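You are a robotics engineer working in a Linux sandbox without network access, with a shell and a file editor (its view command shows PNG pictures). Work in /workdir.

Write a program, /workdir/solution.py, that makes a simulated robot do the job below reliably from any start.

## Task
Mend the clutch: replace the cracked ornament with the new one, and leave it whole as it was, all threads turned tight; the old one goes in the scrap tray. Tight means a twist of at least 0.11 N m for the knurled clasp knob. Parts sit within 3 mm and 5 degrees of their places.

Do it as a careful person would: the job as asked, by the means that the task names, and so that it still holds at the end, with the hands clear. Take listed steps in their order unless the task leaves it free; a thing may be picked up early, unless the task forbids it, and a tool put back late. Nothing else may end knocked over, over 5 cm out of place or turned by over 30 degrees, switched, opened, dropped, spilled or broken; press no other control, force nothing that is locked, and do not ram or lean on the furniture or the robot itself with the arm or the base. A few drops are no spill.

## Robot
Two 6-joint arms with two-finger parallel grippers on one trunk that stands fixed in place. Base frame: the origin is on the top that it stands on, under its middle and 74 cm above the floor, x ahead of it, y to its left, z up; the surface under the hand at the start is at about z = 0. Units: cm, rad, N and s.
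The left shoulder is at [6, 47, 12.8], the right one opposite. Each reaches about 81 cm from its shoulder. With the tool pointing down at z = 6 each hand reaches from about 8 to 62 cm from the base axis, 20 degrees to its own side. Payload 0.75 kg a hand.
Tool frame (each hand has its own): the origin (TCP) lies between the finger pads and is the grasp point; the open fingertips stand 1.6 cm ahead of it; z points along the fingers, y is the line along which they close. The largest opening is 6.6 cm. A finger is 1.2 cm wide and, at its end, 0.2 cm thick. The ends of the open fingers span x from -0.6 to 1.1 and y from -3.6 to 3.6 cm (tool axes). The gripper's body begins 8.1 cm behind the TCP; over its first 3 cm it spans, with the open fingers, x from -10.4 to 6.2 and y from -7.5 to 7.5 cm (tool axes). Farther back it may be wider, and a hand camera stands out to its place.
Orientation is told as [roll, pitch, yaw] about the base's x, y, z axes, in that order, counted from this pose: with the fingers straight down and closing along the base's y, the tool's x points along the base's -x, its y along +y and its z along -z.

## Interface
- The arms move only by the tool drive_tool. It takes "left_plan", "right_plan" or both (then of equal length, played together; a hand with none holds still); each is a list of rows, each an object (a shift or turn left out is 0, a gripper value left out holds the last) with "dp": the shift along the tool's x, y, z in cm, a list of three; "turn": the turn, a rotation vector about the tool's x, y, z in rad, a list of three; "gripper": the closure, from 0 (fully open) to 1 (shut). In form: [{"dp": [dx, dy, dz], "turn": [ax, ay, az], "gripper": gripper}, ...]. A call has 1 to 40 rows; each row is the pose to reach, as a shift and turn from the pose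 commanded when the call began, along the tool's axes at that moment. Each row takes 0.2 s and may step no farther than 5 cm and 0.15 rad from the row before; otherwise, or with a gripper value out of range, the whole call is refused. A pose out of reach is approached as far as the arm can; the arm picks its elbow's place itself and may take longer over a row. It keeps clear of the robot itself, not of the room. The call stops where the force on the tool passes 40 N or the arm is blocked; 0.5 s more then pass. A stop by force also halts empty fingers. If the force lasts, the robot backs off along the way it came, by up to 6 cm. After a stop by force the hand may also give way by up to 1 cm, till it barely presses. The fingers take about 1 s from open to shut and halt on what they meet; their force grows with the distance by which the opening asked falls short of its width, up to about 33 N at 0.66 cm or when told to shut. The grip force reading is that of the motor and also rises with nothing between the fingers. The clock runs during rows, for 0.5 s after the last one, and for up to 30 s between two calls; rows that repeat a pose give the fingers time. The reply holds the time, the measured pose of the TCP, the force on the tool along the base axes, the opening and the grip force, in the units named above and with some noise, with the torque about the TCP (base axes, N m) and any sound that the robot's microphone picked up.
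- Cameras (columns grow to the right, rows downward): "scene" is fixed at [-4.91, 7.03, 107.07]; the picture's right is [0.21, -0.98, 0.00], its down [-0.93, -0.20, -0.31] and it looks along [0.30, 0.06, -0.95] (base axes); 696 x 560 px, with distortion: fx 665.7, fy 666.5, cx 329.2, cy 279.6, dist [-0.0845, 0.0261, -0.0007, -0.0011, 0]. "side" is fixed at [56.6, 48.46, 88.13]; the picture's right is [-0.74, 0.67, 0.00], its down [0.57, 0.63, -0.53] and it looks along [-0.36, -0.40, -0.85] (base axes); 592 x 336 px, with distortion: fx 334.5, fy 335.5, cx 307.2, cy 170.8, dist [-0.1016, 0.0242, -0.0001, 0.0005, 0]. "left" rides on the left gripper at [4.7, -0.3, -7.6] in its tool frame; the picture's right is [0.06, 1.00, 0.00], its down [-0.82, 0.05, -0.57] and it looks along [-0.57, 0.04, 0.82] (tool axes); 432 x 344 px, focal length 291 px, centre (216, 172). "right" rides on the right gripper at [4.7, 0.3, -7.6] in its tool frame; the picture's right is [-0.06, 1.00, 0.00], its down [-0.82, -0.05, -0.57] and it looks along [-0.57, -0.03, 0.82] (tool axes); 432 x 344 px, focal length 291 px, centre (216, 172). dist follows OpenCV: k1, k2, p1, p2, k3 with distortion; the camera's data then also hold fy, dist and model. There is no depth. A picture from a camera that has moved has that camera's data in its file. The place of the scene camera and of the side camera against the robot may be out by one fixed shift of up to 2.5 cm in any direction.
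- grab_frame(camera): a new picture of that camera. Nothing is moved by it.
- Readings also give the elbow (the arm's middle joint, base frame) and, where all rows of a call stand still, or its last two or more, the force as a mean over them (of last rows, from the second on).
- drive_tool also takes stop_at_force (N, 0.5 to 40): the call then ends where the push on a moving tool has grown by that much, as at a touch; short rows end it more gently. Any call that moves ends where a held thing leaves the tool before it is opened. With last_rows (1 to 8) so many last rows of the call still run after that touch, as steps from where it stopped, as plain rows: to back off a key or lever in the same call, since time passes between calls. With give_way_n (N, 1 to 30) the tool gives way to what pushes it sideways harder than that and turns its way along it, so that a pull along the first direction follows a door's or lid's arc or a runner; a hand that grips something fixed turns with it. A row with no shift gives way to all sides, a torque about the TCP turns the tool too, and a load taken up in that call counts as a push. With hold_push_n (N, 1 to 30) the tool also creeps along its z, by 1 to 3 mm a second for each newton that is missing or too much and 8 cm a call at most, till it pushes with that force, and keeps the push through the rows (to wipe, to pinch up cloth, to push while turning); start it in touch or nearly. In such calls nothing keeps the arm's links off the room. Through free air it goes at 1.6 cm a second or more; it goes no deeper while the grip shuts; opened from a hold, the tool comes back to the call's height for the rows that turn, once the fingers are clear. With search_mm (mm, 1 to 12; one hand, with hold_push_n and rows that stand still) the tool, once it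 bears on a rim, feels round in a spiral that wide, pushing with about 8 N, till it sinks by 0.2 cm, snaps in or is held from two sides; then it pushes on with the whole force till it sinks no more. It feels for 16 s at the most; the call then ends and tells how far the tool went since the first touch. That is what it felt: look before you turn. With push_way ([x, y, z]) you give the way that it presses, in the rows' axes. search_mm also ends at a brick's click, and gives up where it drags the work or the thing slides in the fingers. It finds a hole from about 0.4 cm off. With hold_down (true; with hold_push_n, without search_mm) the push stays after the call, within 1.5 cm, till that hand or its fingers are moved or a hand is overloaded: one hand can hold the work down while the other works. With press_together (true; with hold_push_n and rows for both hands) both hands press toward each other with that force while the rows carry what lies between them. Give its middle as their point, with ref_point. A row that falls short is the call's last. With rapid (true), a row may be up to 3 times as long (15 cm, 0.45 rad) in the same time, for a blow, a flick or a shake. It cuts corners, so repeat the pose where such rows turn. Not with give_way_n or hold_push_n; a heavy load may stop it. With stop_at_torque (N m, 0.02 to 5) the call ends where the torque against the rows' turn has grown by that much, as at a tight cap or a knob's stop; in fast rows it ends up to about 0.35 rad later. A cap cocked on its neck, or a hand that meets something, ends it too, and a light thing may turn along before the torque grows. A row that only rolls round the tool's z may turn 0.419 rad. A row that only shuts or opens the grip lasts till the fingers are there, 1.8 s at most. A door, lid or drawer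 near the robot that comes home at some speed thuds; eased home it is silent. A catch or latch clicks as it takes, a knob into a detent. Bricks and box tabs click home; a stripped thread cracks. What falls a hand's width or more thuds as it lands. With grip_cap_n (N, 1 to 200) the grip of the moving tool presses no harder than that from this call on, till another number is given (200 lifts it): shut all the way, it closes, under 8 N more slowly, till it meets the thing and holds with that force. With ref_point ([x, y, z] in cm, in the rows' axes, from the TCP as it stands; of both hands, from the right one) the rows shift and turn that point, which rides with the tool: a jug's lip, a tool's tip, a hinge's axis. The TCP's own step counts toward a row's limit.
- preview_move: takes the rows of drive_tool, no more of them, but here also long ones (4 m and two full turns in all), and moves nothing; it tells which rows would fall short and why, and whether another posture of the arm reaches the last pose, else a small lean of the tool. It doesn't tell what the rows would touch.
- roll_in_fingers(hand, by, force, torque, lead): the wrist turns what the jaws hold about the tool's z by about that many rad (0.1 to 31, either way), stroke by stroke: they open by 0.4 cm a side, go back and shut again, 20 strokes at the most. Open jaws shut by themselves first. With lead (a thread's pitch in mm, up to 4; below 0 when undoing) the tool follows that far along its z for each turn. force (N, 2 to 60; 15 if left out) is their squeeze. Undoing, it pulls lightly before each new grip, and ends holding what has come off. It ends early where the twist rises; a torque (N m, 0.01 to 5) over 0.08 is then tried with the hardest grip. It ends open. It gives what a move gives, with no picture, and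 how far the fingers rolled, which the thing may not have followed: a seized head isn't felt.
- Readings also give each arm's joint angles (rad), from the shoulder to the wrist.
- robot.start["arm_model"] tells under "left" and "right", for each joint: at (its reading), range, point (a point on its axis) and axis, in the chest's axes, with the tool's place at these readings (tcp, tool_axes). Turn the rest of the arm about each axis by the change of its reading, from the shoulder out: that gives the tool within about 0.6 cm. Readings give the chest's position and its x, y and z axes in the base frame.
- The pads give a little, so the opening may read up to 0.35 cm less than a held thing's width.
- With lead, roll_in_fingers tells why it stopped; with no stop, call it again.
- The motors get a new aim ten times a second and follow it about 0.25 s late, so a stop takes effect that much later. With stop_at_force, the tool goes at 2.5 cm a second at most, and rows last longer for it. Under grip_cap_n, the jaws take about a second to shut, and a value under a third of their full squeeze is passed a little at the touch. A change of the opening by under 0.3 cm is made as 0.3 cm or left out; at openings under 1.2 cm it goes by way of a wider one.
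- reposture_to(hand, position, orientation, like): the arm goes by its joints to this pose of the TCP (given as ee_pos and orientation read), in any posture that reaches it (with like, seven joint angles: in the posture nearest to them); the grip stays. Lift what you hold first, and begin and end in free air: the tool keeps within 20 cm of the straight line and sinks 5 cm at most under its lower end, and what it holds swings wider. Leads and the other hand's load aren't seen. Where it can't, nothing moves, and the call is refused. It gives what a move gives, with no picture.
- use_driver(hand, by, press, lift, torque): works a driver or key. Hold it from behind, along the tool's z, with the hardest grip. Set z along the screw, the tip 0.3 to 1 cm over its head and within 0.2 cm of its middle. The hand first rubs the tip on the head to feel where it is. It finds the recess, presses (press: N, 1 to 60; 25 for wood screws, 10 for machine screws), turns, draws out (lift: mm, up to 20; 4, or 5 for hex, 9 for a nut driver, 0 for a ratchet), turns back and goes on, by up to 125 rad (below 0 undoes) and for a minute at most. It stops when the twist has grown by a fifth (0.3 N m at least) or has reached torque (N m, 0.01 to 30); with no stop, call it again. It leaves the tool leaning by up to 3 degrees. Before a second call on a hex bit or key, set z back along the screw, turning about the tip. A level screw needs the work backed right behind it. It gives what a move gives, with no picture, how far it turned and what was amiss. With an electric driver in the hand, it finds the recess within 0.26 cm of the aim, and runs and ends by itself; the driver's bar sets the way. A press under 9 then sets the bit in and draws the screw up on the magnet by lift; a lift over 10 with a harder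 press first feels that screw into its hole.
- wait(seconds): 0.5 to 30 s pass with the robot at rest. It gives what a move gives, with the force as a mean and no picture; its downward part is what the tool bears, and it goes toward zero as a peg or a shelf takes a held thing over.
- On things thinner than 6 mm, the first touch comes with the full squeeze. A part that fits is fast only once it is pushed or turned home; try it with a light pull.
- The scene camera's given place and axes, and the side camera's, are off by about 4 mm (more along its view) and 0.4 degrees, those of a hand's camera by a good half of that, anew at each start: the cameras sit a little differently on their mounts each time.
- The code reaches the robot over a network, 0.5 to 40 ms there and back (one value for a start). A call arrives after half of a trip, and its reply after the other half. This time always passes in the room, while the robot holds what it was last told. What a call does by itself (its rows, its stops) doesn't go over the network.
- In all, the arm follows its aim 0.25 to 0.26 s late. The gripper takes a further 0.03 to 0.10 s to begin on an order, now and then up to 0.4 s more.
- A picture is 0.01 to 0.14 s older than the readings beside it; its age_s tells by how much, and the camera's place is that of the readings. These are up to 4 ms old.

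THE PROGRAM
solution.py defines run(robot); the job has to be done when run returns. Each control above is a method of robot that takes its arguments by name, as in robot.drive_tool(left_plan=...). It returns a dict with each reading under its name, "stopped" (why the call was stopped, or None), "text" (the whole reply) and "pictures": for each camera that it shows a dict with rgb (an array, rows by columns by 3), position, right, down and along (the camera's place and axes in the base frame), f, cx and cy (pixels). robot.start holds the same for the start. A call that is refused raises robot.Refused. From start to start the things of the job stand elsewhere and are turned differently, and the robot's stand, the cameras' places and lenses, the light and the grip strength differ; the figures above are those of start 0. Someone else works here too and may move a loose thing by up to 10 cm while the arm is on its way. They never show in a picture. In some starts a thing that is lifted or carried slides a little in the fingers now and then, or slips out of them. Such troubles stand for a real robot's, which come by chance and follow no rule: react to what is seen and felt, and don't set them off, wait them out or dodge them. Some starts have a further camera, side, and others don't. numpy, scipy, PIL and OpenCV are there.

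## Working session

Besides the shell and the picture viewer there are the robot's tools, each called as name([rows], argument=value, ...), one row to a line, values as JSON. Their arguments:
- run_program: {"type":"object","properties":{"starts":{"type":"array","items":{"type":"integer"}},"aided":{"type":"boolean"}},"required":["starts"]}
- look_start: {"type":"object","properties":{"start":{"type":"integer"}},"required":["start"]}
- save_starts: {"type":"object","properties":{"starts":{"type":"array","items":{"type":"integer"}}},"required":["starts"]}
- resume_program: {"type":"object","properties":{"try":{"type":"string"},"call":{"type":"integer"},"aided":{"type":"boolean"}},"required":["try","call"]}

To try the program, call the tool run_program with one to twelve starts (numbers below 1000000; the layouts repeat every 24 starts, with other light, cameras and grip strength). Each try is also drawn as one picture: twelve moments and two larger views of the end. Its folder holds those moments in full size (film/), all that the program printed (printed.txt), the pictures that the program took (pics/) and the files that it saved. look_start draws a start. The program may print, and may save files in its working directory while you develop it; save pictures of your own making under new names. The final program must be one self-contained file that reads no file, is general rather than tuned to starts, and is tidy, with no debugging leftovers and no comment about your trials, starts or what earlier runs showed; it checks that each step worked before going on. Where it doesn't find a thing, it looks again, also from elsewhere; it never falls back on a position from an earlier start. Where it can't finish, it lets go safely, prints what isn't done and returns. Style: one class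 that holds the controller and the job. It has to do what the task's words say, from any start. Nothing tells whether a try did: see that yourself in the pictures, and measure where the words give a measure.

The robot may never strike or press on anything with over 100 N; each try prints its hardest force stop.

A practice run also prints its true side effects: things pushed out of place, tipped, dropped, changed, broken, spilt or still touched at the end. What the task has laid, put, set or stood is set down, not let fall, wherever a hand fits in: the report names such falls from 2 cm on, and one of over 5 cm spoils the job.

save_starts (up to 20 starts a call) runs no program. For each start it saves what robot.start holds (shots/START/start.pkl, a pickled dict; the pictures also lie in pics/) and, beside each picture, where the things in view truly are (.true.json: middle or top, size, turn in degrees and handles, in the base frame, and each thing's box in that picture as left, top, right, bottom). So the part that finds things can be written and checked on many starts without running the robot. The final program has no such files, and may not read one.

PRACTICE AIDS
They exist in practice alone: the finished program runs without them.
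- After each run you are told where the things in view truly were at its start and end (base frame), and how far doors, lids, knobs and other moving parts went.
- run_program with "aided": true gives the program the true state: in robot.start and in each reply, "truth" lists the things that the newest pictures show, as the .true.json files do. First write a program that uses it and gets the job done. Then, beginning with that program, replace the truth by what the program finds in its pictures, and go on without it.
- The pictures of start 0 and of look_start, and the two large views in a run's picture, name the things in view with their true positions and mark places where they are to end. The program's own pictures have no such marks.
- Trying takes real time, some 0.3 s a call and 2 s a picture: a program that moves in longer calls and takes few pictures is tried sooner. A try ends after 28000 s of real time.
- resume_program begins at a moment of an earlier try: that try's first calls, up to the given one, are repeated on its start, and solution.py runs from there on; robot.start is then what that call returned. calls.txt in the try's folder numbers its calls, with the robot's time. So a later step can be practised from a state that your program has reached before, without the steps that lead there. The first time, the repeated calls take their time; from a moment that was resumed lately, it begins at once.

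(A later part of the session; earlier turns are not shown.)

```bash
cd /workdir; sed -n 1,420p src/main.py
```

```text
"""Replace the cracked ornament on a box clutch and screw its clasp knob back on.

Units are cm, rad and N; poses are 4 x 4 matrices. The joint readings are only roughly true, so
each arm is calibrated on pictures of the clutch and then steered by what its own camera sees.
"""
from itertools import cycle, product
from types import SimpleNamespace

import cv2
import numpy as np
from numpy.linalg import inv, norm, solve
from scipy.linalg import block_diag
from scipy.ndimage import map_coordinates, maximum_filter
from scipy.spatial import KDTree
from scipy.spatial.transform import Rotation

# The clutch, in its own frame: x along it, z up its stud, the origin on the plate at the stud's foot.
PLATE_HEIGHT, PLATE_X, PLATE_Y = 12.1, 2.452, 1.326
HALF_LENGTH, HALF_WIDTH, TOP, FILLET = 8.426, 2.365, -0.52, 0.738
TOP_STRIPES = ((-1.015, 0.345), (1.261, 1.837))
SIDE_STRIPES = ((-1.839, 1), (-3.122, -1), (-6.792, 1))
STUD_LENGTH, THREAD_LENGTH, PITCH = 2.7, 0.5, 0.08
THREAD_ANGLE = 2 * np.pi * THREAD_LENGTH / PITCH
TIGHT, AMPLY_TIGHT = 0.15, 0.22
HOLDER_HALF = (10.5, 4.5)
TRAY_HALF, TRAY_FLOOR, TRAY_RIM = (7.0, 5.5), 0.4, 2.5

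# The loose parts are solids of revolution, 2 cm high: (radius, height) about their middles.
HALF_HEIGHT = 1.0
ORNAMENT_PROFILE = [(0.8, -1.0), (1.55, -0.9), (1.78, -0.7), (1.84, -0.5), (1.85, -0.21), (1.81, 0.13),
                    (1.64, 0.44), (1.39, 0.7), (0.95, 0.87), (0.4, 0.96)]
STONE_RINGS = ((1.846, -0.623), (1.907, -0.223), (1.859, 0.137), (1.662, 0.441), (1.38, 0.695))
STONE_STEP = np.pi / 6
WAIST = (0, 0, -0.38)
KNOB_PROFILE = [(0.85, -1.03), (1.26, -0.85), (1.26, 0.09), (1.05, 0.38), (0.8, 0.6), (0.45, 0.77), (0.01, 0.83)]

# The gripper, in the tool frame: the outline of a shut finger as the camera sees it, and boxes round the hand.
FINGER = np.array([(0.955, 1.7, -0.1), (0.895, 0, 1.51), (-0.142, 0, 1.52), (-0.806, 0, -2.43),
                   (-1.4, 0, -6), (-1.4, 9, -6), (1, 9, -1.2), (1, 2.9, -1.2)])
HAND_BOXES = (((-0.6, -3.7, 0.0), (1.1, 3.7, 1.6)), ((-1.2, -5.5, -4.0), (1.5, 5.5, -1.5)),
              ((-3.0, -7.5, -12.0), (3.0, 7.5, -7.0)), ((-10.4, -2.8, -14.0), (6.2, 2.8, -8.1)))
FULL_OPENING = 6.6
TRAVEL_HEIGHT, SIDE_ROOM = 20.5, 57.5
WRIST_ROLL, STRAIGHT_ELBOW = 2.6, 0.2
JOINT_RANGES = np.array([(-3.05, 3.05), (-1.8, 1.22), (0.45, 3.1), (-1.25, 1.25), (0.3, 2.2), (-3.05, 3.05)])
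LEANS = (0, 0.15, 0.3, 0.45, 0.6, -0.3, -0.5)
LOWEST_LEANS = (-0.78, 0.95)

# Colours, as ranges of log(green / red), log(blue / green) and log(brightness), less those of the table.
TABLE_TINT = (-0.185, -0.32, 5.0)
COLOURS = {
    'pink': ((-2.0, 0.38, -1.3), (-0.32, 1.4, 1.2)),
    'red': ((-2.0, -0.2, -1.6), (-0.37, 0.35, 1.2)),
    'turquoise': ((0.63, 0.02, -1.4), (3.0, 0.55, 1.2)),
    'teal': ((0.25, 0.02, -1.1), (0.63, 0.4, 1.2)),
    'gold': ((-0.47, -3.0, -1.3), (0.14, -0.3, 1.2)),
    'wood': ((-0.15, -0.2, -1.1), (0.15, 0.11, 1.2)),
    'paper': ((0.02, 0.13, -0.42), (0.25, 0.38, 1.2)),
}


# ---------------------------------------------------------------------------------- geometry

def pose(shift=(0, 0, 0), turn=(0, 0, 0)):
    """The pose with this position and rotation vector."""
    result = np.eye(4)
    result[:3, :3] = cv2.Rodrigues(np.array(turn, float))[0]
    result[:3, 3] = shift
    return result


def nudged(frame, change):
    """A pose after a shift and a turn along its own axes."""
    return frame @ pose(change[:3], change[3:])


def raised(frame, height):
    return pose((0, 0, height)) @ frame


def turn_of(frame):
    return Rotation.from_matrix(frame[:3, :3]).as_rotvec()


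def apply(frame, points):
    return np.asarray(points, float) @ frame[:3, :3].T + frame[:3, 3]


def spread(shift, turn):
    """The covariance of a pose with these standard deviations."""
    return np.diag(np.r_[np.broadcast_to(shift, 3), np.broadcast_to(turn, 3)] ** 2)


def hand_pose(point, yaw, lean, held=(0, 0, 0)):
    """The tool pose that has `held` at `point`, pointing down and by `lean` toward `yaw`."""
    return pose(point, (0, 0, yaw)) @ pose(turn=(0, np.pi - lean, 0)) @ pose(-np.array(held))


def resting_poses(height, tilt):
    """The ways in which a loose part can lie: upright, upside down, or on its side at this height and tilt."""
    sides = [pose((0, 0, height), (0, 0, turn * np.pi / 4)) @ pose(turn=(0, tilt, 0)) for turn in range(8)]
    return [pose((0, 0, HALF_HEIGHT)), pose((0, 0, 0.9), (np.pi, 0, 0))] + sides


def box_distance(points, frame, half_size):
    """The signed distance of points from a box."""
    beyond = abs(apply(inv(frame), points)) - half_size
    return norm(np.maximum(beyond, 0), axis=-1) + np.minimum(beyond.max(-1), 0)


def chain(arm, angles):
    """The tool pose at these joint angles, and each joint's axis and a point on it."""
    frame, axes, points = arm.chest, [], []
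    for axis, point, angle in zip(arm.axes, arm.points, angles - arm.zero):
        axes.append(frame[:3, :3] @ axis)
        points.append(apply(frame, point))
        step = pose(turn=axis * angle)
        step[:3, 3] = point - step[:3, :3] @ point
        frame = frame @ step
    return frame @ arm.tool, np.array(axes), np.array(points)


def forward(arm, angles):
    return chain(arm, angles)[0]


def inverse(arm, target, angles):
    """The joint angles near `angles` that bring the tool closest to the pose `target`."""
    for _ in range(20):
        frame, axes, points = chain(arm, angles)
        miss = np.r_[(target - frame)[:3, 3] / 30, turn_of(target @ inv(frame))]
        if norm(miss) < 1e-5:
            break
        slope = np.hstack([np.cross(axes, frame[:3, 3] - points) / 30, axes])
        step = solve(slope @ slope.T + 1e-4 * np.eye(6), slope @ miss)
        angles = angles + step / max(1, 2 * abs(step).max())
    return angles


def bearing(arm, point):
    """The direction in which the arm reaches out to a point."""
    return np.arctan2(point[1] - arm.points[0][1], point[0] - arm.points[0][0])


def slack(arm, angles):
    """How far the joints stay from the ends of their useful ranges, and the elbow from a wall at the side."""
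    elbow = chain(arm, angles)[2][2]
    return min(((angles - arm.offsets - JOINT_RANGES.T).T * (1, -1)).min(), (SIDE_ROOM - abs(elbow[1])) / 15)


def posture(arm, target):
    """Joint angles for the pose `target`, well clear of the arm's limits, or None."""
    waist = -bearing(arm, target[:3, 3])
    roll = np.angle(np.exp(1j * (np.arctan2(-target[0, 1], target[1, 1]) + waist)))
    angles = inverse(arm, target, np.array([waist, 0.2, 1.4, 0, 1.5, roll]))
    return angles if slack(arm, angles) > 0.15 and abs(forward(arm, angles) - target).max() < 0.01 else None


def line(arm, start, end, step):
    """Joint angles along a straight tool path, along which the last joint turns evenly."""
    first, last = (forward(arm, np.r_[angles[:5], 0]) for angles in (start, end))
    shift, turn = (last - first)[:3, 3], turn_of(inv(first) @ last)
    count = int(max(norm(shift) / step, (norm(turn) + abs(end[5] - start[5])) / 0.13)) + 1
    path = []
    for share in np.arange(1, count) / count:
        guess = start + share * (end - start)
        angles = inverse(arm, pose(share * shift) @ first @ pose(turn=share * turn), np.r_[guess[:5], 0])
        path.append(angles + np.r_[np.zeros(5), guess[5]])
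    return path + [end]


# ------------------------------------------------------------------------------------ vision

def camera_pose(picture):
    frame = pose(picture['position'])
    axes = np.column_stack([picture[key] for key in ('right', 'down', 'along')])
    frame[:3, :3] = Rotation.from_matrix(axes).as_matrix()
    return frame


def project(picture, points):
    """Pixels of points that are given in the camera's frame."""
    x, y = np.moveaxis(np.clip(points[..., :2] / np.maximum(points[..., 2:], 0.01), -1.4, 1.4), -1, 0)
    if 'dist' in picture:
        k1, k2, p1, p2, k3 = picture['dist']
        r2 = x * x + y * y
        gain = 1 + r2 * (k1 + r2 * (k2 + r2 * k3))
        x, y = (x * gain + 2 * p1 * x * y + p2 * (r2 + 2 * x * x),
                y * gain + 2 * p2 * x * y + p1 * (r2 + 2 * y * y))
    return np.stack([picture['cx'] - 0.5 + picture['f'] * x,
                     picture['cy'] - 0.5 + picture.get('fy', picture['f']) * y], axis=-1)


def sample(image, pixels):
    return map_coordinates(image, [pixels[..., 1], pixels[..., 0]], order=1, mode='nearest')


def channels(picture):
    """Red, green and blue, lightly smoothed."""
    return np.moveaxis(cv2.GaussianBlur(picture['rgb'].astype(np.float32), (0, 0), 0.7), -1, 0)


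def colour_gains(picture, centre):
    """Factors for red, green and blue that give the table round `centre` its usual tint."""
    points = np.concatenate([circle(90) * radius for radius in range(8, 24)]) + (*centre[:2], 0)
    pixels = project(picture, apply(inv(camera_pose(picture)), points))
    pixels = pixels[((pixels > 0) & (pixels < picture['rgb'].shape[1::-1])).all(1)]
    colours = np.column_stack([sample(channel, pixels) for channel in channels(picture)])
    tints = np.diff(np.log(colours + 8)) - TABLE_TINT[:2]
    tints = tints[(abs(tints) < 0.35).all(1) & (colours.max(1) > 50) & (colours.max(1) < 245)]
    green, blue = np.median(tints, axis=0) if len(tints) > 100 else (0, 0)
    return np.exp([green, 0, -blue])


def overhead(picture, camera, centre, reach, cell):
    """The picture redrawn as a map of the level plane through `centre`."""
    count = int(reach / cell)
    ticks = np.arange(-count, count + 1) * cell
    points = np.dstack(np.meshgrid(ticks, ticks, 0)) + centre
    pixels = project(picture, apply(inv(camera), points)).astype(np.float32)
    red, green, blue = (np.log(cv2.remap(channel, pixels, None, cv2.INTER_LINEAR) + 8)
                        for channel in channels(picture))
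    tints = np.dstack([green - red, blue - green, np.max([red, green, blue], axis=0)]) - TABLE_TINT
    view = SimpleNamespace(points=points, tints=tints, cell=cell, eye=camera[:3, 3])
    table = tints[coloured(view, 'wood') > 0]
    if len(table) > 1000:
        tints -= np.median(table, axis=0)
    return view


def coloured(view, colour):
    low, high = COLOURS[colour]
    return ((view.tints >= low) & (view.tints <= high)).all(-1).astype(np.uint8)


def disc(view, radius):
    return cv2.getStructuringElement(cv2.MORPH_ELLIPSE, (2 * round(radius / view.cell) + 1,) * 2)


def depth(view, mask):
    """How far inside a mask each cell of the map lies."""
    return cv2.distanceTransform(mask, cv2.DIST_L2, 3) * view.cell


def printed(view):
    """Where the map shows paper, or a picture on it."""
    paper = cv2.morphologyEx(coloured(view, 'paper'), cv2.MORPH_OPEN, disc(view, 0.6))
    return cv2.morphologyEx(paper, cv2.MORPH_CLOSE, disc(view, 4)) & (1 - coloured(view, 'wood'))


def patches(view, part, expected=np.inf, grounds=('wood', 'red')):
    """Middles of the patches that may be a part lying on a ground of these colours, the largest first.

    A patch with the wrong surroundings is taken for a picture, unless the part is expected just there.
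    """
    mask = coloured(view, part.colour)
    if part.colour == 'teal':  # the new ornament has a pale fringe
        mask &= 1 - cv2.dilate(coloured(view, 'turquoise'), disc(view, 0.6))
    mask = cv2.morphologyEx(mask, cv2.MORPH_CLOSE, disc(view, 0.6))
    if part.colour == 'gold' and view.points[0, 0, 2] > PLATE_HEIGHT / 2:  # the clutch has a thin gold trim
        mask = cv2.morphologyEx(mask, cv2.MORPH_OPEN, disc(view, 0.6))
    count, labels, stats, _ = cv2.connectedComponentsWithStats(mask)
    sizes, found = stats[:, cv2.CC_STAT_AREA] * (view.cell / part.width) ** 2, []
    paper, ground = printed(view), np.max([coloured(view, colour) for colour in grounds], axis=0)
    for label in sorted(range(1, count), key=lambda label: -sizes[label]):
        if 0.3 < sizes[label] < 1.6:
            middle = view.points[labels == label].mean(0)
            radius = norm(view.points - middle, axis=-1) / part.width
            inside, around = radius < 0.4, abs(radius - 1) < 0.3
            grounded = paper[around].mean() < 0.5 and ground[around].mean() > 0.3
            if mask[inside].mean() > 0.6 and (grounded or norm(middle - expected) < 2.5):
                found.append(middle)
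    return np.reshape(found, (-1, 3))


def match(view, evidence, shape, reach, yaws):
    """The score and level pose at which the pattern `shape(x, y)` fits the map of evidence best."""
    count = int(reach / view.cell)
    x, y = np.meshgrid(*[np.arange(-count, count + 1) * view.cell] * 2)
    best = (-np.inf, None)
    for yaw in yaws:
        pattern = shape(x * np.cos(yaw) + y * np.sin(yaw), y * np.cos(yaw) - x * np.sin(yaw))
        scores = cv2.matchTemplate(evidence.astype(np.float32), pattern.astype(np.float32), cv2.TM_CCORR)
        _, score, _, (column, row) = cv2.minMaxLoc(scores / abs(pattern).sum())
        if score > best[0]:
            best = score, pose(view.points[row + count, column + count], (0, 0, yaw))
    return best


def clutch_pattern(x, y):
    """The clutch from above: positive where it is pink, negative where it is not."""
    pink = (abs(x) < HALF_LENGTH) & (abs(y) < HALF_WIDTH) & ((abs(x) > PLATE_X) | (abs(y) > 1.9))
    for low, high in TOP_STRIPES:
        pink &= (y < low) | (y > high)
    return 2.0 * pink - ((abs(x) < HALF_LENGTH + 1.2) & (abs(y) < HALF_WIDTH + 0.5))


def tray_pattern(x, y):
    beyond = np.maximum(abs(x) - TRAY_HALF[0], abs(y) - TRAY_HALF[1])
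    return 2.0 * (beyond < 0) - (beyond < 2)


def clutch_on(view, yaws=np.arange(0, 2 * np.pi, np.pi / 36), least=0.45):
    """The clutch's pose on a map at the height of its top, or None."""
    evidence = (2.0 * (coloured(view, 'pink') > printed(view)) - 1) * (view.tints[..., 2] > -0.9)
    score, frame = match(view, evidence, clutch_pattern, 10, yaws)
    return raised(frame, -TOP) if score > least else None


def tray_on(view):
    """The pose of the tray's floor on a map at the height of its rim, or None."""
    evidence = 1.0 * coloured(view, 'red') - coloured(view, 'wood')
    score, frame = match(view, evidence, tray_pattern, 11, np.arange(0, np.pi, np.pi / 24))
    return raised(frame, TRAY_FLOOR - TRAY_RIM) if score > 0.45 else None


def edge(start, end, inward, count):
    """Points on a straight edge, as rows of [point, direction along it, direction inward]."""
    start, end = np.array(start, float), np.array(end, float)
    return np.array([[start + step * (end - start), end - start, inward]
                     for step in (np.arange(count) + 0.5) / count])


def grazing(centre, eye, side):
    """In a plane: the outward normal where a ray from `eye` grazes a fillet round `centre`."""
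    way = np.subtract(eye, centre)
    angle = np.arctan2(way[1], way[0]) - side * np.arccos(min(FILLET / norm(way), 1))
    return np.array([np.cos(angle), np.sin(angle)])


def clutch_edges(eye):
    """The borders of the clutch's pink cloth as seen from `eye`, but for those its parts may hide."""
    rows = []
    for side in (-1, 1):
        for stripe in TOP_STRIPES:
            for y, way in zip(stripe, (-1, 1)):
                rows.append(edge((side * 2.9, y, TOP), (side * 7.5, y, TOP), (0, way, 0), 12))
        y, z = side * PLATE_Y, TOP * (side * eye[1] > PLATE_Y)
        rows.append(edge((-2.25, y, z), (2.25, y, z), (0, side, 0), 14))
        x, z = side * PLATE_X, TOP * (side * eye[0] > PLATE_X)
        rows.append(edge((x, 0.5, z), (x, 1.2, z), (side, 0, 0), 4))
        if side * eye[1] < HALF_WIDTH - 0.3:
            centre = (side * (HALF_WIDTH - FILLET), TOP - FILLET)
            normal = grazing(centre, eye[1:], side)
            y, z = centre + FILLET * normal
            rows.append(edge((-7.6, y, z), (7.6, y, z), (0, *-normal), 30))
        if side * eye[0] < HALF_LENGTH - 0.3:
            centre = (side * (HALF_LENGTH - FILLET), TOP - FILLET)
            normal = grazing(centre, eye[::2], side)
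            x, z = centre + FILLET * normal
            for low, high in ((-1.8, -1.2), (0.5, 1.2)):
                rows.append(edge((x, low, z), (x, high, z), (-normal[0], 0, -normal[1]), 4))
        if abs(eye[1]) > HALF_WIDTH + 2 and side * eye[0] < HALF_LENGTH - 1:
            near = np.sign(eye[1])
            centre = (side * (HALF_LENGTH - FILLET), near * (HALF_WIDTH - FILLET))
            normal = grazing(centre, eye[:2], side * near)
            x, y = centre + FILLET * normal
            rows.append(edge((x, y, -3.4), (x, y, -6.4), (*-normal, 0), 6))
    for z, way in SIDE_STRIPES[:2]:
        if -eye[1] - HALF_WIDTH > 0.15 * (eye[2] - z):
            rows.append(edge((-7.5, -HALF_WIDTH, z), (7.5, -HALF_WIDTH, z), (0, 0, way), 24))
    rows = np.concatenate(rows)
    return rows[~hidden(rows[:, 0], eye, (0, 0, 1), (2.15, 2.15, 1.45))
                & ~hidden(rows[:, 0], eye, (0, 0, 3), (1.6, 1.6, 1.4))]


def hidden(points, eye, centre, radii):
    """Which points an ellipsoid hides from `eye`."""
    start, way = (points - centre) / radii, (eye - points) / radii
    share = np.clip(-(start * way).sum(1) / (way * way).sum(1), 0, 1)
    return norm(start + share[:, None] * way, axis=1) < 1


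def circle(count):
    angles = np.linspace(0, 2 * np.pi, count, endpoint=False)
    return np.column_stack([np.cos(angles), np.sin(angles), 0 * angles])


def part_edges(part, eye):
    """The outline of a loose part as seen from `eye`, with the mouth of its bore if it has one."""
    ring = circle(96)
    points = np.concatenate([ring * radius + (0, 0, z) for radius, z in part.profile])
    rays = Rotation.align_vectors([(0, 0, 1)], [eye])[0].apply(eye - points)
    flat = (100 * rays[:, :2] / rays[:, 2:]).astype(np.float32)
    hull = cv2.convexHull(flat, returnPoints=False).ravel()
    hull = np.r_[hull, hull[0]]
    lengths = np.r_[0, np.cumsum(norm(np.diff(flat[hull], axis=0), axis=1))]
    steps = np.linspace(0, lengths[-1], 80, endpoint=False)
    outline = np.column_stack([np.interp(steps, lengths, column) for column in points[hull].T])
    rows = [np.stack([outline, np.roll(outline, 1, 0) - np.roll(outline, -1, 0), -outline], axis=1)]
    if part.bore and abs(eye[2]) > 0.3 * norm(eye):
        mouth, end = circle(16), (0, 0, np.sign(eye[2]) * HALF_HEIGHT)
        rows.append(np.stack([mouth * part.bore + end, np.roll(mouth, 4, 0), mouth], axis=1))
    return np.concatenate(rows)


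def hole_contrast(picture, frame):
    """How much darker than its rim the middle of the knob's underside looks, for this pose in the camera."""
    middles = np.concatenate([circle(12) * radius for radius in (0, 0.12, 0.24)]) - (0, 0, HALF_HEIGHT)
    inner, outer = (sample(channels(picture)[0], project(picture, apply(frame, middles[:, None] + circle(12) * radius)))
                    for radius in (0.1, 0.5))
    return (np.percentile(outer, 20, axis=1) / (inner.mean(1) + 5)).max()


def finger(side, opening):
    return (FINGER + (0, opening / 2, 0)) * (1, side, 1)


def finger_edges(_eye):
    """The outline of the two open fingertips."""
    rows = []
    for side in (-1, 1):
        outer, near, far, back = finger(side, FULL_OPENING)[:4]
        rows += [edge(near, outer, (-1, 0, 0), 10), edge(near, far, (0, side, 0), 10),
                 edge(far, back, (1, 0, 0), 14)]
    return np.concatenate(rows)


def refine(misses, x, prior, width):
    """Parameters near x that make `misses(x)` small, outliers aside, and their covariance."""
```

```bash
cd /workdir; sed -n 420,850p src/main.py
```

```text
    """Parameters near x that make `misses(x)` small, outliers aside, and their covariance."""
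    information, miss = inv(prior), misses(x)
    slope = np.column_stack([misses(x + step) - miss for step in np.eye(len(x)) * 1e-5]) / 1e-5
    for _ in range(4):
        weighted = slope.T / (1 + (4 * miss / width) ** 2) / (0.3 * width) ** 2
        curvature = information + weighted @ slope
        x = x - solve(curvature, information @ x + weighted @ miss)
        miss = misses(x)
    return SimpleNamespace(x=x, covariance=inv(curvature), miss=miss)


def fit_edges(picture, image, model, place, prior, widths, start=None, usable=None):
    """Fit the parameters x of `place(x)`, a thing's pose in the camera, to the edges in `image`.

    `model(eye)` lists the edges seen from a point, and `image` rises toward their inside. `prior`
    is the covariance of x about zero; `widths` are the search ranges in pixels, round by round.
    """
    fit = SimpleNamespace(x=np.zeros(len(prior)) if start is None else start)
    for width in widths:
        frame = place(fit.x)
        points, along, inward = model(inv(frame)[:3, 3]).transpose(1, 0, 2)
        pixels, ahead, inside = (project(picture, apply(frame, points + 1e-3 * way)) for way in (0, along, inward))
        normals = (ahead - pixels)[:, ::-1] * (1, -1)
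        normals *= (np.sign(((inside - pixels) * normals).sum(1)) / (norm(normals, axis=1) + 1e-12))[:, None]
        offsets = np.arange(-width - 1, width + 1.1, 0.5)
        profiles = sample(image, pixels[:, None] + offsets[:, None] * normals[:, None])
        slopes = profiles[:, 2:] - profiles[:, :-2]
        peaks = slopes[:, 1:-1].argmax(1) + 1
        before, peak, after = (slopes[np.arange(len(peaks)), peaks + k] for k in (-1, 0, 1))
        finer = 0.25 * (before - after) / np.minimum(before + after - 2 * peak, -1e-9)
        shifts = offsets[peaks + 1] + np.clip(finer, -0.5, 0.5)
        found = pixels + shifts[:, None] * normals
        seen = ((pixels > 3) & (pixels < np.array(image.shape[::-1]) - 4)).all(1)
        if usable is not None:
            seen &= usable(apply(frame, points), found)
        good = seen & (peak > 1) & (abs(shifts) < width)
        fit = refine(lambda x: ((project(picture, apply(place(x), points)) - found) * normals).sum(1)[good],
                     fit.x, prior, width)
    fit.hits = int((abs(fit.miss) < 0.8).sum())
    fit.share = fit.hits / max(seen.sum(), 1)
    return fit


def stones(eye):
    """The middles of those stones of an ornament that face `eye`."""
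    radius, height = np.repeat(STONE_RINGS, 12, axis=0).T
    angle = np.arange(len(radius)) * STONE_STEP
    points = np.column_stack([radius * np.cos(angle), radius * np.sin(angle), height])
    normals = points * (1, 1, 2.4) + (0, 0, 0.5)
    return points[((eye - points) * normals).sum(1) > 0.3 * norm(eye - points, axis=1) * norm(normals, axis=1)]


def specks(image, radius):
    """The pixels, to a fraction, at which the image has a dark speck of about this radius."""
    response = cv2.GaussianBlur(image, (0, 0), 1.8 * radius) - cv2.GaussianBlur(image, (0, 0), 0.6 * radius)
    peaks = (response == maximum_filter(response, 5)) & (response > 0.5)
    pixels = np.argwhere(peaks[1:-1, 1:-1])[:, ::-1] + 1.0
    before, peak, after = (sample(response, pixels[:, None] + step * np.eye(2)) for step in (-1, 0, 1))
    return pixels + 0.5 * (before - after) / np.minimum(before + after - 2 * peak, -1e-9)


def fit_stones(picture, image, place, prior, starts):
    """Like fit_edges, for the stones of an ornament, from the most promising of several starts."""
    found = KDTree(specks(image, max(0.075 * picture['f'] / norm(place(starts[0])[:3, 3]), 0.8)))

    def pair(x):
        frame = place(x)
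        points = stones(inv(frame)[:3, 3])
        return points, *found.query(project(picture, apply(frame, points)))

    fits = []
    for start in sorted(starts, key=lambda x: np.minimum(pair(x)[1], 6).mean())[:12]:
        fit = SimpleNamespace(x=start)
        for width in (6, 4, 2.5, 1.5, 1.5):
            points, gaps, nearest = pair(fit.x)
            points, pixels = points[gaps < width], found.data[nearest[gaps < width]]
            fit = refine(lambda x: (project(picture, apply(place(x), points)) - pixels).ravel(), fit.x, prior, width)
        gaps = pair(fit.x)[1]
        fit.hits, fit.share = np.exp(-0.5 * gaps ** 2 / 0.6 ** 2).sum(), (gaps < 0.8).mean()
        fits.append(fit)
    return max(fits, key=lambda fit: fit.hits)


# ------------------------------------------------------------------------------------- robot

class ClutchMender:
    """The controller of both arms, and the job. A step that fails raises RuntimeError."""

    def __init__(self, robot):
        self.robot = robot
        self.reading = robot.start
        self.arms = [self.make_arm(name) for name in ('left', 'right')]
        self.cameras = [name for name in ('scene', 'side') if name in robot.start['pictures']]
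        self.gains = {name: colour_gains(robot.start['pictures'][name], (20, 0)) for name in self.cameras}
        self.skew = np.zeros(3)
        self.clutch = self.tray = self.table = self.turner = None
        ornament = dict(profile=ORNAMENT_PROFILE, width=3.6, bore=0.33, grip=(0.2, 0, 0.95), seat=1.0,
                        rests=resting_poses(1.7, 1.35))
        self.old = SimpleNamespace(name='cracked ornament', colour='teal', **ornament)
        self.new = SimpleNamespace(name='new ornament', colour='turquoise', **ornament)
        self.knob = SimpleNamespace(name='knob', colour='gold', profile=KNOB_PROFILE, width=2.45, bore=0,
                                    grip=(0.1, 0, 0.85), seat=3.0, rests=resting_poses(1.25, 1.48))
        for part in (self.old, self.new, self.knob):
            part.place, part.fell, part.turns = None, False, cycle((0, 0.8, -0.8))
        self.undone = self.leeway = 0.0
        self.hand_points = np.concatenate([
            list(product(*(np.linspace(a, b, int((b - a) / spacing) + 2) for a, b in zip(low, high))))
            for (low, high), spacing in zip(HAND_BOXES, (0.6, 2, 2, 2))])

    def make_arm(self, name):
        start = self.robot.start
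        model = start['arm_model'][name]
        joints = [index for index, axis in enumerate(model['axis']) if any(axis)]
        axes, points, zero = (np.array(model[key], float)[joints] for key in ('axis', 'point', 'at'))
        signs = np.where((1, 0, 0, 1, 0, 1), -np.sign(axes[0, 2]), 1)  # the arms are mirror images
        arm = SimpleNamespace(
            name=name, joints=joints, signs=signs, axes=axes * (signs / norm(axes, axis=1))[:, None],
            points=points, zero=zero * signs, chest=pose(start['chest position']),
            tool=pose(model['tcp'], turn_of(np.transpose(model['tool_axes']))),
            offsets=np.zeros(6), stuck=np.zeros(2), clutch=None, doubt=None, floor=0.0, shunned=[],
            part=None, held=None, gripped=None, on_stud=False)
        arm.command = self.angles(arm)
        arm.mount = inv(arm.chest @ arm.tool) @ camera_pose(start['pictures'][name])
        arm.home = posture(arm, hand_pose((28, 0.96 * points[0][1], 28), 0, 0))
        return arm

    # Readings

    def angles(self, arm):
        return np.array(self.reading[arm.name + '_joint angles'])[arm.joints] * arm.signs

    def tool(self, arm):
        """Where the tool truly is, as far as the calibration tells."""
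        return forward(arm, self.angles(arm) + arm.offsets)

    def opening(self, arm):
        return self.reading[arm.name + '_opening']

    def load(self, arm):
        """The upward push on the tool, the arm's own friction included."""
        return self.reading[arm.name + '_contact_force'][2]

    def twist(self, arm):
        """The torque against tightening, the wrist's own friction included."""
        return -self.tool(arm)[:3, 2] @ self.reading[arm.name + '_moment']

    def grab(self, camera):
        """A fresh picture, rid of the camera's colour cast."""
        picture = self.robot.grab_frame(camera=camera)['pictures'][camera]
        return dict(picture, rgb=picture['rgb'] * self.gains.get(camera, 1))

    def holds(self, arm, part):
        return -1.1 < self.opening(arm) - part.width < 0.5 and self.reading[arm.name + '_grasp_force'] > 3

    def foot(self, arm):
        """The middle of the held part's underside, in the clutch's frame."""
        return apply(inv(arm.clutch) @ self.tool(arm) @ arm.held, (0, 0, -HALF_HEIGHT))

    # Moving

    def drive(self, arm, rows, **options):
        """Play rows; tells whether they ran to their end."""
        try:
            self.reading = self.robot.drive_tool(**{arm.name + '_plan': rows}, **options)
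        except self.robot.Refused as refusal:
            arm.command = self.angles(arm)
            raise RuntimeError(f'a move was refused: {refusal}') from refusal
        if self.reading['stopped']:
            arm.command = self.angles(arm)
        elif any('out of reach' in key for key in self.reading):
            arm.command = self.angles(arm)
            arm.shunned.append(arm.command + arm.offsets)
            raise RuntimeError(f'the {arm.name} arm fell short')
        if arm.part and not self.holds(arm, arm.part):  # it may only have slid a little
            self.reading = dict(self.robot.wait(seconds=1.5), stopped=self.reading['stopped'])
        if arm.part and not self.holds(arm, arm.part):
            part, arm.part = arm.part, None
            part.place, part.fell = (self.tool(arm) @ arm.held)[:3, 3] * (1, 1, 0), True
            raise RuntimeError(f'the {part.name} slipped out of the fingers')
        return not self.reading['stopped']

    def follow(self, arm, command, step=3.0):
        """Take the commanded pose in a straight line to that of these joint angles."""
        self.play(arm, line(arm, arm.command, command, step))

    def play(self, arm, path):
        """Take the commanded pose through those of a list of joint angles."""
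        for first in range(0, len(path), 20):
            origin = inv(forward(arm, arm.command))
            frames = [origin @ forward(arm, angles) for angles in path[first:first + 20]]
            arm.command = path[first:first + 20][-1]
            rows = [{'dp': frame[:3, 3].tolist(), 'turn': turn_of(frame).tolist()} for frame in frames]
            if not self.drive(arm, rows + rows[-1:] * (len(rows) > 2)):
                arm.shunned.append(arm.command + arm.offsets)
                raise RuntimeError(f'the {arm.name} arm was stopped: {self.reading["stopped"]}')

    def move(self, arm, goal, step=3.0):
        """Go to true joint angles, allowing for the sag that the arm has now."""
        self.follow(arm, goal - arm.offsets + np.clip(arm.command - self.angles(arm), -0.08, 0.08), step)

    def shift(self, arm, rise, aside=(0, 0)):
        """Move the commanded pose truly up or down, and sideways."""
        angles = self.angles(arm) + arm.offsets
        self.follow(arm, arm.command + inverse(arm, pose((*aside, rise)) @ self.tool(arm), angles) - angles, 1.0)

    def settle(self, arm, target, tolerance=0.18):
        """Go to a nearby pose, and work off what sag and friction leave of the way."""
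        goal = inverse(arm, target, self.angles(arm) + arm.offsets)
        stuck = np.zeros(6, bool)
        for _ in range(9):
            miss = inv(target) @ self.tool(arm)
            if norm(miss[:3, 3]) < tolerance and norm(turn_of(miss)[:2]) < tolerance / 15:
                return
            before = self.angles(arm)
            self.move(arm, goal + stuck * np.clip(goal - arm.offsets - before, -0.003, 0.003), 1.5)
            stuck = abs(self.angles(arm) - before) < 0.001
        if norm((self.tool(arm) - target)[:3, 3]) > 1:
            raise RuntimeError(f'the {arm.name} arm does not get to its place')

    def steer(self, arm, point, target, rise=0.0):
        """Move up or down a little, and a point of the tool toward the z axis of `target`.

        Only the waist and the wrist steer: they have the least friction, and the other joints
        stay ready to go on as they came.
        """
        fine, before = [0, 4], self.angles(arm)
        frame, axes, points = chain(arm, before + arm.offsets)
        slope = np.cross(axes[fine], apply(frame, point) - points[fine]) @ target[:3, :2]
        error = -solve(slope.T, apply(inv(target) @ frame, point)[:2])
        change = inverse(arm, raised(frame, rise), before + arm.offsets) - before - arm.offsets
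        change[fine] += 0.8 * error + arm.stuck * np.clip(error / 2, -0.002, 0.002)
        self.follow(arm, arm.command + change)
        arm.stuck = abs(self.angles(arm) - before)[fine] < 0.001

    def centre(self, arm, point, target, tolerance):
        """Bring a point of the tool onto the z axis of `target`."""
        for count in range(12):
            if norm(apply(inv(target) @ self.tool(arm), point)[:2]) < tolerance * (1 + count / 10):
                break
            self.steer(arm, point, target)

    def slide(self, arm, point, target, height, tolerance=0.12, step=0.3):
        """Run a point of the tool along the z axis of `target` up or down to a height above it.

        Ends early, pressing lightly, where it meets something; tells whether it got to the height.
        """
        def level():
            return apply(inv(target) @ self.tool(arm), point)[2]

        way = np.sign(height - level())
        pressed, play, firm = 0.0, 3.0, 11.0  # the joints' friction takes up the first steps
        while way * (height - level()) > 0.06:
            before = level()
            stride = min(step, max(way * (height - before), 0.12))
            if way < 0 and self.load(arm) > firm - 3:
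                self.shift(arm, -stride)
            else:
                self.steer(arm, point, target, way * stride)
            gone = way * (level() - before)
            pressed += stride - gone
            if pressed > play or way < 0 and self.load(arm) > firm:
                self.shift(arm, -way * min(pressed, 2 * step) / 2)
                return False
            if gone > 0.5 * stride:
                pressed, play, firm = 0.0, 1.6, np.clip(self.load(arm) + 5, 7.5, firm)
                self.centre(arm, point, target, tolerance)
        return True

    def roll(self, arm, angle, step=0.4, **options):
        """Roll the last joint to an angle, a lower one to tighten. Tells whether it got there."""
        turn = arm.command[5] - angle
        count = int(abs(turn) / step) + 1
        arm.command = np.r_[arm.command[:5], angle]
        return self.drive(arm, [{'turn': [0, 0, turn * row / count]} for row in range(1, count + 1)], **options)

    def open_to(self, arm, width):
        arm.part = None
        self.drive(arm, [{'gripper': max(0.0, 1 - width / FULL_OPENING)}])

    def grasp(self, arm, part, frame):
        """Shut the fingers on a part that has this pose."""
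        arm.held = arm.gripped = inv(self.tool(arm)) @ frame
        self.drive(arm, [{'gripper': 1.0}])
        if not self.holds(arm, part):
            raise RuntimeError(f'the fingers did not get hold of the {part.name}')
        arm.part, arm.on_stud, part.fell = part, norm((frame - arm.clutch)[:2, 3]) < 2, False

    # Planning

    def clearance(self, arm, angles):
        """The least distance of the hand and the forearm from the robot and from what stands on the table.

        The fingertips are granted the present leeway. Postures in which the arm was once stopped count as tight.
        """
        frame, _, joints = chain(arm, angles)
        hand = apply(frame, self.hand_points)
        points = np.vstack([hand, np.linspace(joints[2], joints[4], 12)])
        gaps = [norm(points[:, :2], axis=1) - np.where(points[:, 2] < 9, 5.5, 2.5),
                np.maximum(norm(points[:, :2] - joints[0, :2], axis=1) - 10.5, points[:, 2] - 19),
                SIDE_ROOM + 3.5 - abs(points[:, 1])]
        things = [(part.place, part.width) for part in (self.knob, self.old, self.new)
                  if part.place is not None and part is not arm.part]
        if self.table:
            feet = points * (1 - 0.5 * points[:, 2:] / norm(points, axis=1, keepdims=True))  # it leans away
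            gaps.append(np.maximum(self.look_up(self.table.from_paper, feet), points[:, 2] - 27))
        if self.clutch is not None:
            things.append((apply(self.clutch, (0, 0, 1.2)), 4.4))
            gaps += [box_distance(points, raised(self.clutch, -6), (8.5, 2.4, 5.5)) + 0.5,
                     box_distance(points, raised(self.clutch, -10), (*HOLDER_HALF, 2))]
        if self.tray is not None:
            walls = abs(box_distance(points, self.tray, (*TRAY_HALF, 50))) - 0.3
            gaps.append(np.maximum(walls, points[:, 2] - arm.floor - TRAY_RIM + 0.5))
        for place, width in things:
            if norm(apply(inv(frame), place)[:2]) > 2.2:
                gaps.append(norm(points - place, axis=1) - width / 2 + 0.6)
        gap = (np.min(gaps, axis=0) + np.r_[self.leeway * (self.hand_points[:, 2] >= 0), np.full(12, -3.5)]).min()
        return min([gap] + [0.3 + 3 * abs(angles - shunned).max() for shunned in arm.shunned])

    def look_up(self, layer, points):
        return sample(layer, (points[:, :2] - self.table.points[0, 0, :2]) / self.table.cell)

    def ease(self, arm, frame, rise):
        """How roomy and easy a tool pose is, and the way down to it from `rise` above."""
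        high = posture(arm, raised(frame, rise))
        low = posture(arm, frame) if rise and high is not None else high
        gap = -np.inf if low is None else self.clearance(arm, low)
        return min(gap, 2.0) + 2 * min(high[2] - 0.75, 0) if gap > 0.2 else -np.inf

    def choose_yaw(self, arm, point, lean, held, rise=0.0, wish=lambda yaw: 0):
        """The merit and yaw of the best way to have `held` at `point` and `rise` above it."""
        ahead = bearing(arm, point)
        return max((self.ease(arm, hand_pose(point, yaw, lean, held), rise) - 0.15 * abs(yaw - ahead)
                    - abs(lean) + wish(yaw), yaw) for yaw in ahead + np.arange(-2.4, 2.5, 0.3))

    def broadside(self, yaw):
        """A wish for the camera to face the clutch's long side, where it sees the most."""
        return -abs(self.clutch[:2, 0] @ (np.cos(yaw), np.sin(yaw)))

    def plan(self, part, places, arms, leans=LEANS):
        """The arm, the lean of its tool and a yaw for each place that suit the part best, or None."""
        best, highest = None, -np.inf
        for arm, lean in product(arms, leans):
            merits, yaws = zip(*(self.choose_yaw(arm, place, lean, part.grip, 4.5,
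                                                 lambda yaw: self.broadside(yaw) * (place[2] > PLATE_HEIGHT))
                                 for place in places))
            merit = min(merits) + 0.1 * sum(merits)
            if merit > highest:
                best, highest = SimpleNamespace(arm=arm, lean=lean, yaws=yaws), merit
        return best

    def grip_pose(self, arm, part, point, lean, held=None):
        """A good tool pose for having a part at a point."""
        plan = self.plan(part, [point], [arm], [lean])
        if not plan:
            raise RuntimeError(f'the {arm.name} hand has no room for the {part.name} there')
        return hand_pose(point, plan.yaws[0], lean, part.grip if held is None else held)

    def righting_grip(self, arm, part):
        """A tool pose for taking an overturned part and the lean that brings it nearest to standing, or None."""
        heading, tilt = np.arctan2(part.rest[1, 2], part.rest[0, 2]), np.arccos(part.rest[2, 2])
        ways = [(heading, tilt), (heading + np.pi, -tilt), (heading + np.pi / 2, 0), (heading - np.pi / 2, 0)]
        if tilt > 2.3:
            ways = [(yaw, np.pi) for yaw in np.arange(0, 2 * np.pi, np.pi / 8)]
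        choices = []
        for (yaw, turn), lean in product(ways, np.linspace(LOWEST_LEANS[0], 0.55, 8)):
            frame = hand_pose(apply(part.rest, WAIST), yaw, lean, (0.35, 0, 1.0))
            release = np.clip(lean + turn, *LOWEST_LEANS)
            merit = self.ease(arm, frame, 4.5) + 4 * min(abs(release - lean), abs(turn) - 0.2) - 0.5 * abs(lean)
            choices.append((merit, frame, release))
        merit, frame, release = max(choices, key=lambda choice: choice[0])
        return (frame, release) if merit > -np.inf else None

    def nearest(self, point):
        return min(self.arms, key=lambda arm: norm((point - arm.points[0])[:2]))

    def aloft(self, arm, angles):
        """The posture from which the hand passes over everything: above this one, or leant or shifted as needed."""
        frame = forward(arm, angles)
        frame = raised(frame, max(arm.floor + TRAVEL_HEIGHT - frame[2, 3], 0))
        heading = bearing(arm, frame[:3, 3])
        outward = np.array([np.cos(heading), np.sin(heading), 0])
        lean = Rotation.align_vectors([outward - (0, 0, 1)], [frame[:3, 2]])[0].as_rotvec() @ frame[:3, :3]
        shift = outward * (12 if (frame[:3, 3] - arm.points[0]) @ outward < 40 else -12)
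        for share in np.linspace(0, 1, 9):
            for target in (frame @ pose(turn=share * lean), pose(share * shift) @ frame):
                high = inverse(arm, target, angles)
                if slack(arm, np.r_[high[:5], 0]) > 0.12 and abs(forward(arm, high) - target).max() < 0.01:
                    return np.r_[high[:5], np.clip(high[5], -2.9, 2.9)]
        raise RuntimeError(f'the {arm.name} arm cannot rise here')

    def bend_elbow(self, arm):
        """Get back an elbow that has gone past straight: with the wrist at its end, it can only bend the right way."""
        here = self.angles(arm)
        top, bent = (np.r_[here[0], 0.55, elbow, here[3], JOINT_RANGES[4, 1], here[5]] for elbow in (0.1, 0.65))
        self.play(arm, [*np.linspace(here, top, 20), *np.linspace(top, bent, 10)])

    def travel(self, arm, target):
        """Go up, over and down to a pose, by way of open ground where the straight line is tight."""
        if self.angles(arm)[2] < STRAIGHT_ELBOW:
            self.bend_elbow(arm)
        goal, here = posture(arm, target), self.angles(arm) + arm.offsets
        if goal is None:
            raise RuntimeError(f'the {arm.name} arm does not reach that far')
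        up, over = self.aloft(arm, here), self.aloft(arm, goal)
        routes = [[goal]] * bool(norm((target - self.tool(arm))[:2, 3]) < 4) + [[up, over, goal]]
        for x, share in product((22, 32), (0.5, 0.8)):
            point = (forward(arm, up) * (1 - share) + forward(arm, over) * share)[:3, 3]
            between = posture(arm, hand_pose((x, *point[1:]), bearing(arm, point), 0.3))
            routes += [[up, between, over, goal]] if between is not None else []

        def room(route):
            path = [angles for leg in zip([here] + route, route) for angles in line(arm, *leg, 2)]
            return round(min(min(1.5, self.clearance(arm, angles), 20 * slack(arm, angles)) for angles in path), 1)

        for angles in max(routes, key=room):
            if abs(angles - here).max() > 0.01:
                self.move(arm, angles)
                here = angles

    def park(self, *arms):
        for arm in arms:
            if abs(self.angles(arm) + arm.offsets - arm.home).max() > 0.15:
                self.travel(arm, forward(arm, arm.home))

    def use(self, arm):
        """Clear the way for an arm and go by the clutch's place as it sees it, calibrating it if need be."""
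        self.park(*(other for other in self.arms if other is not arm))
        if arm.clutch is not None:
            self.clutch = arm.clutch
        elif self.clutch is not None:
            self.calibrate(arm)
```

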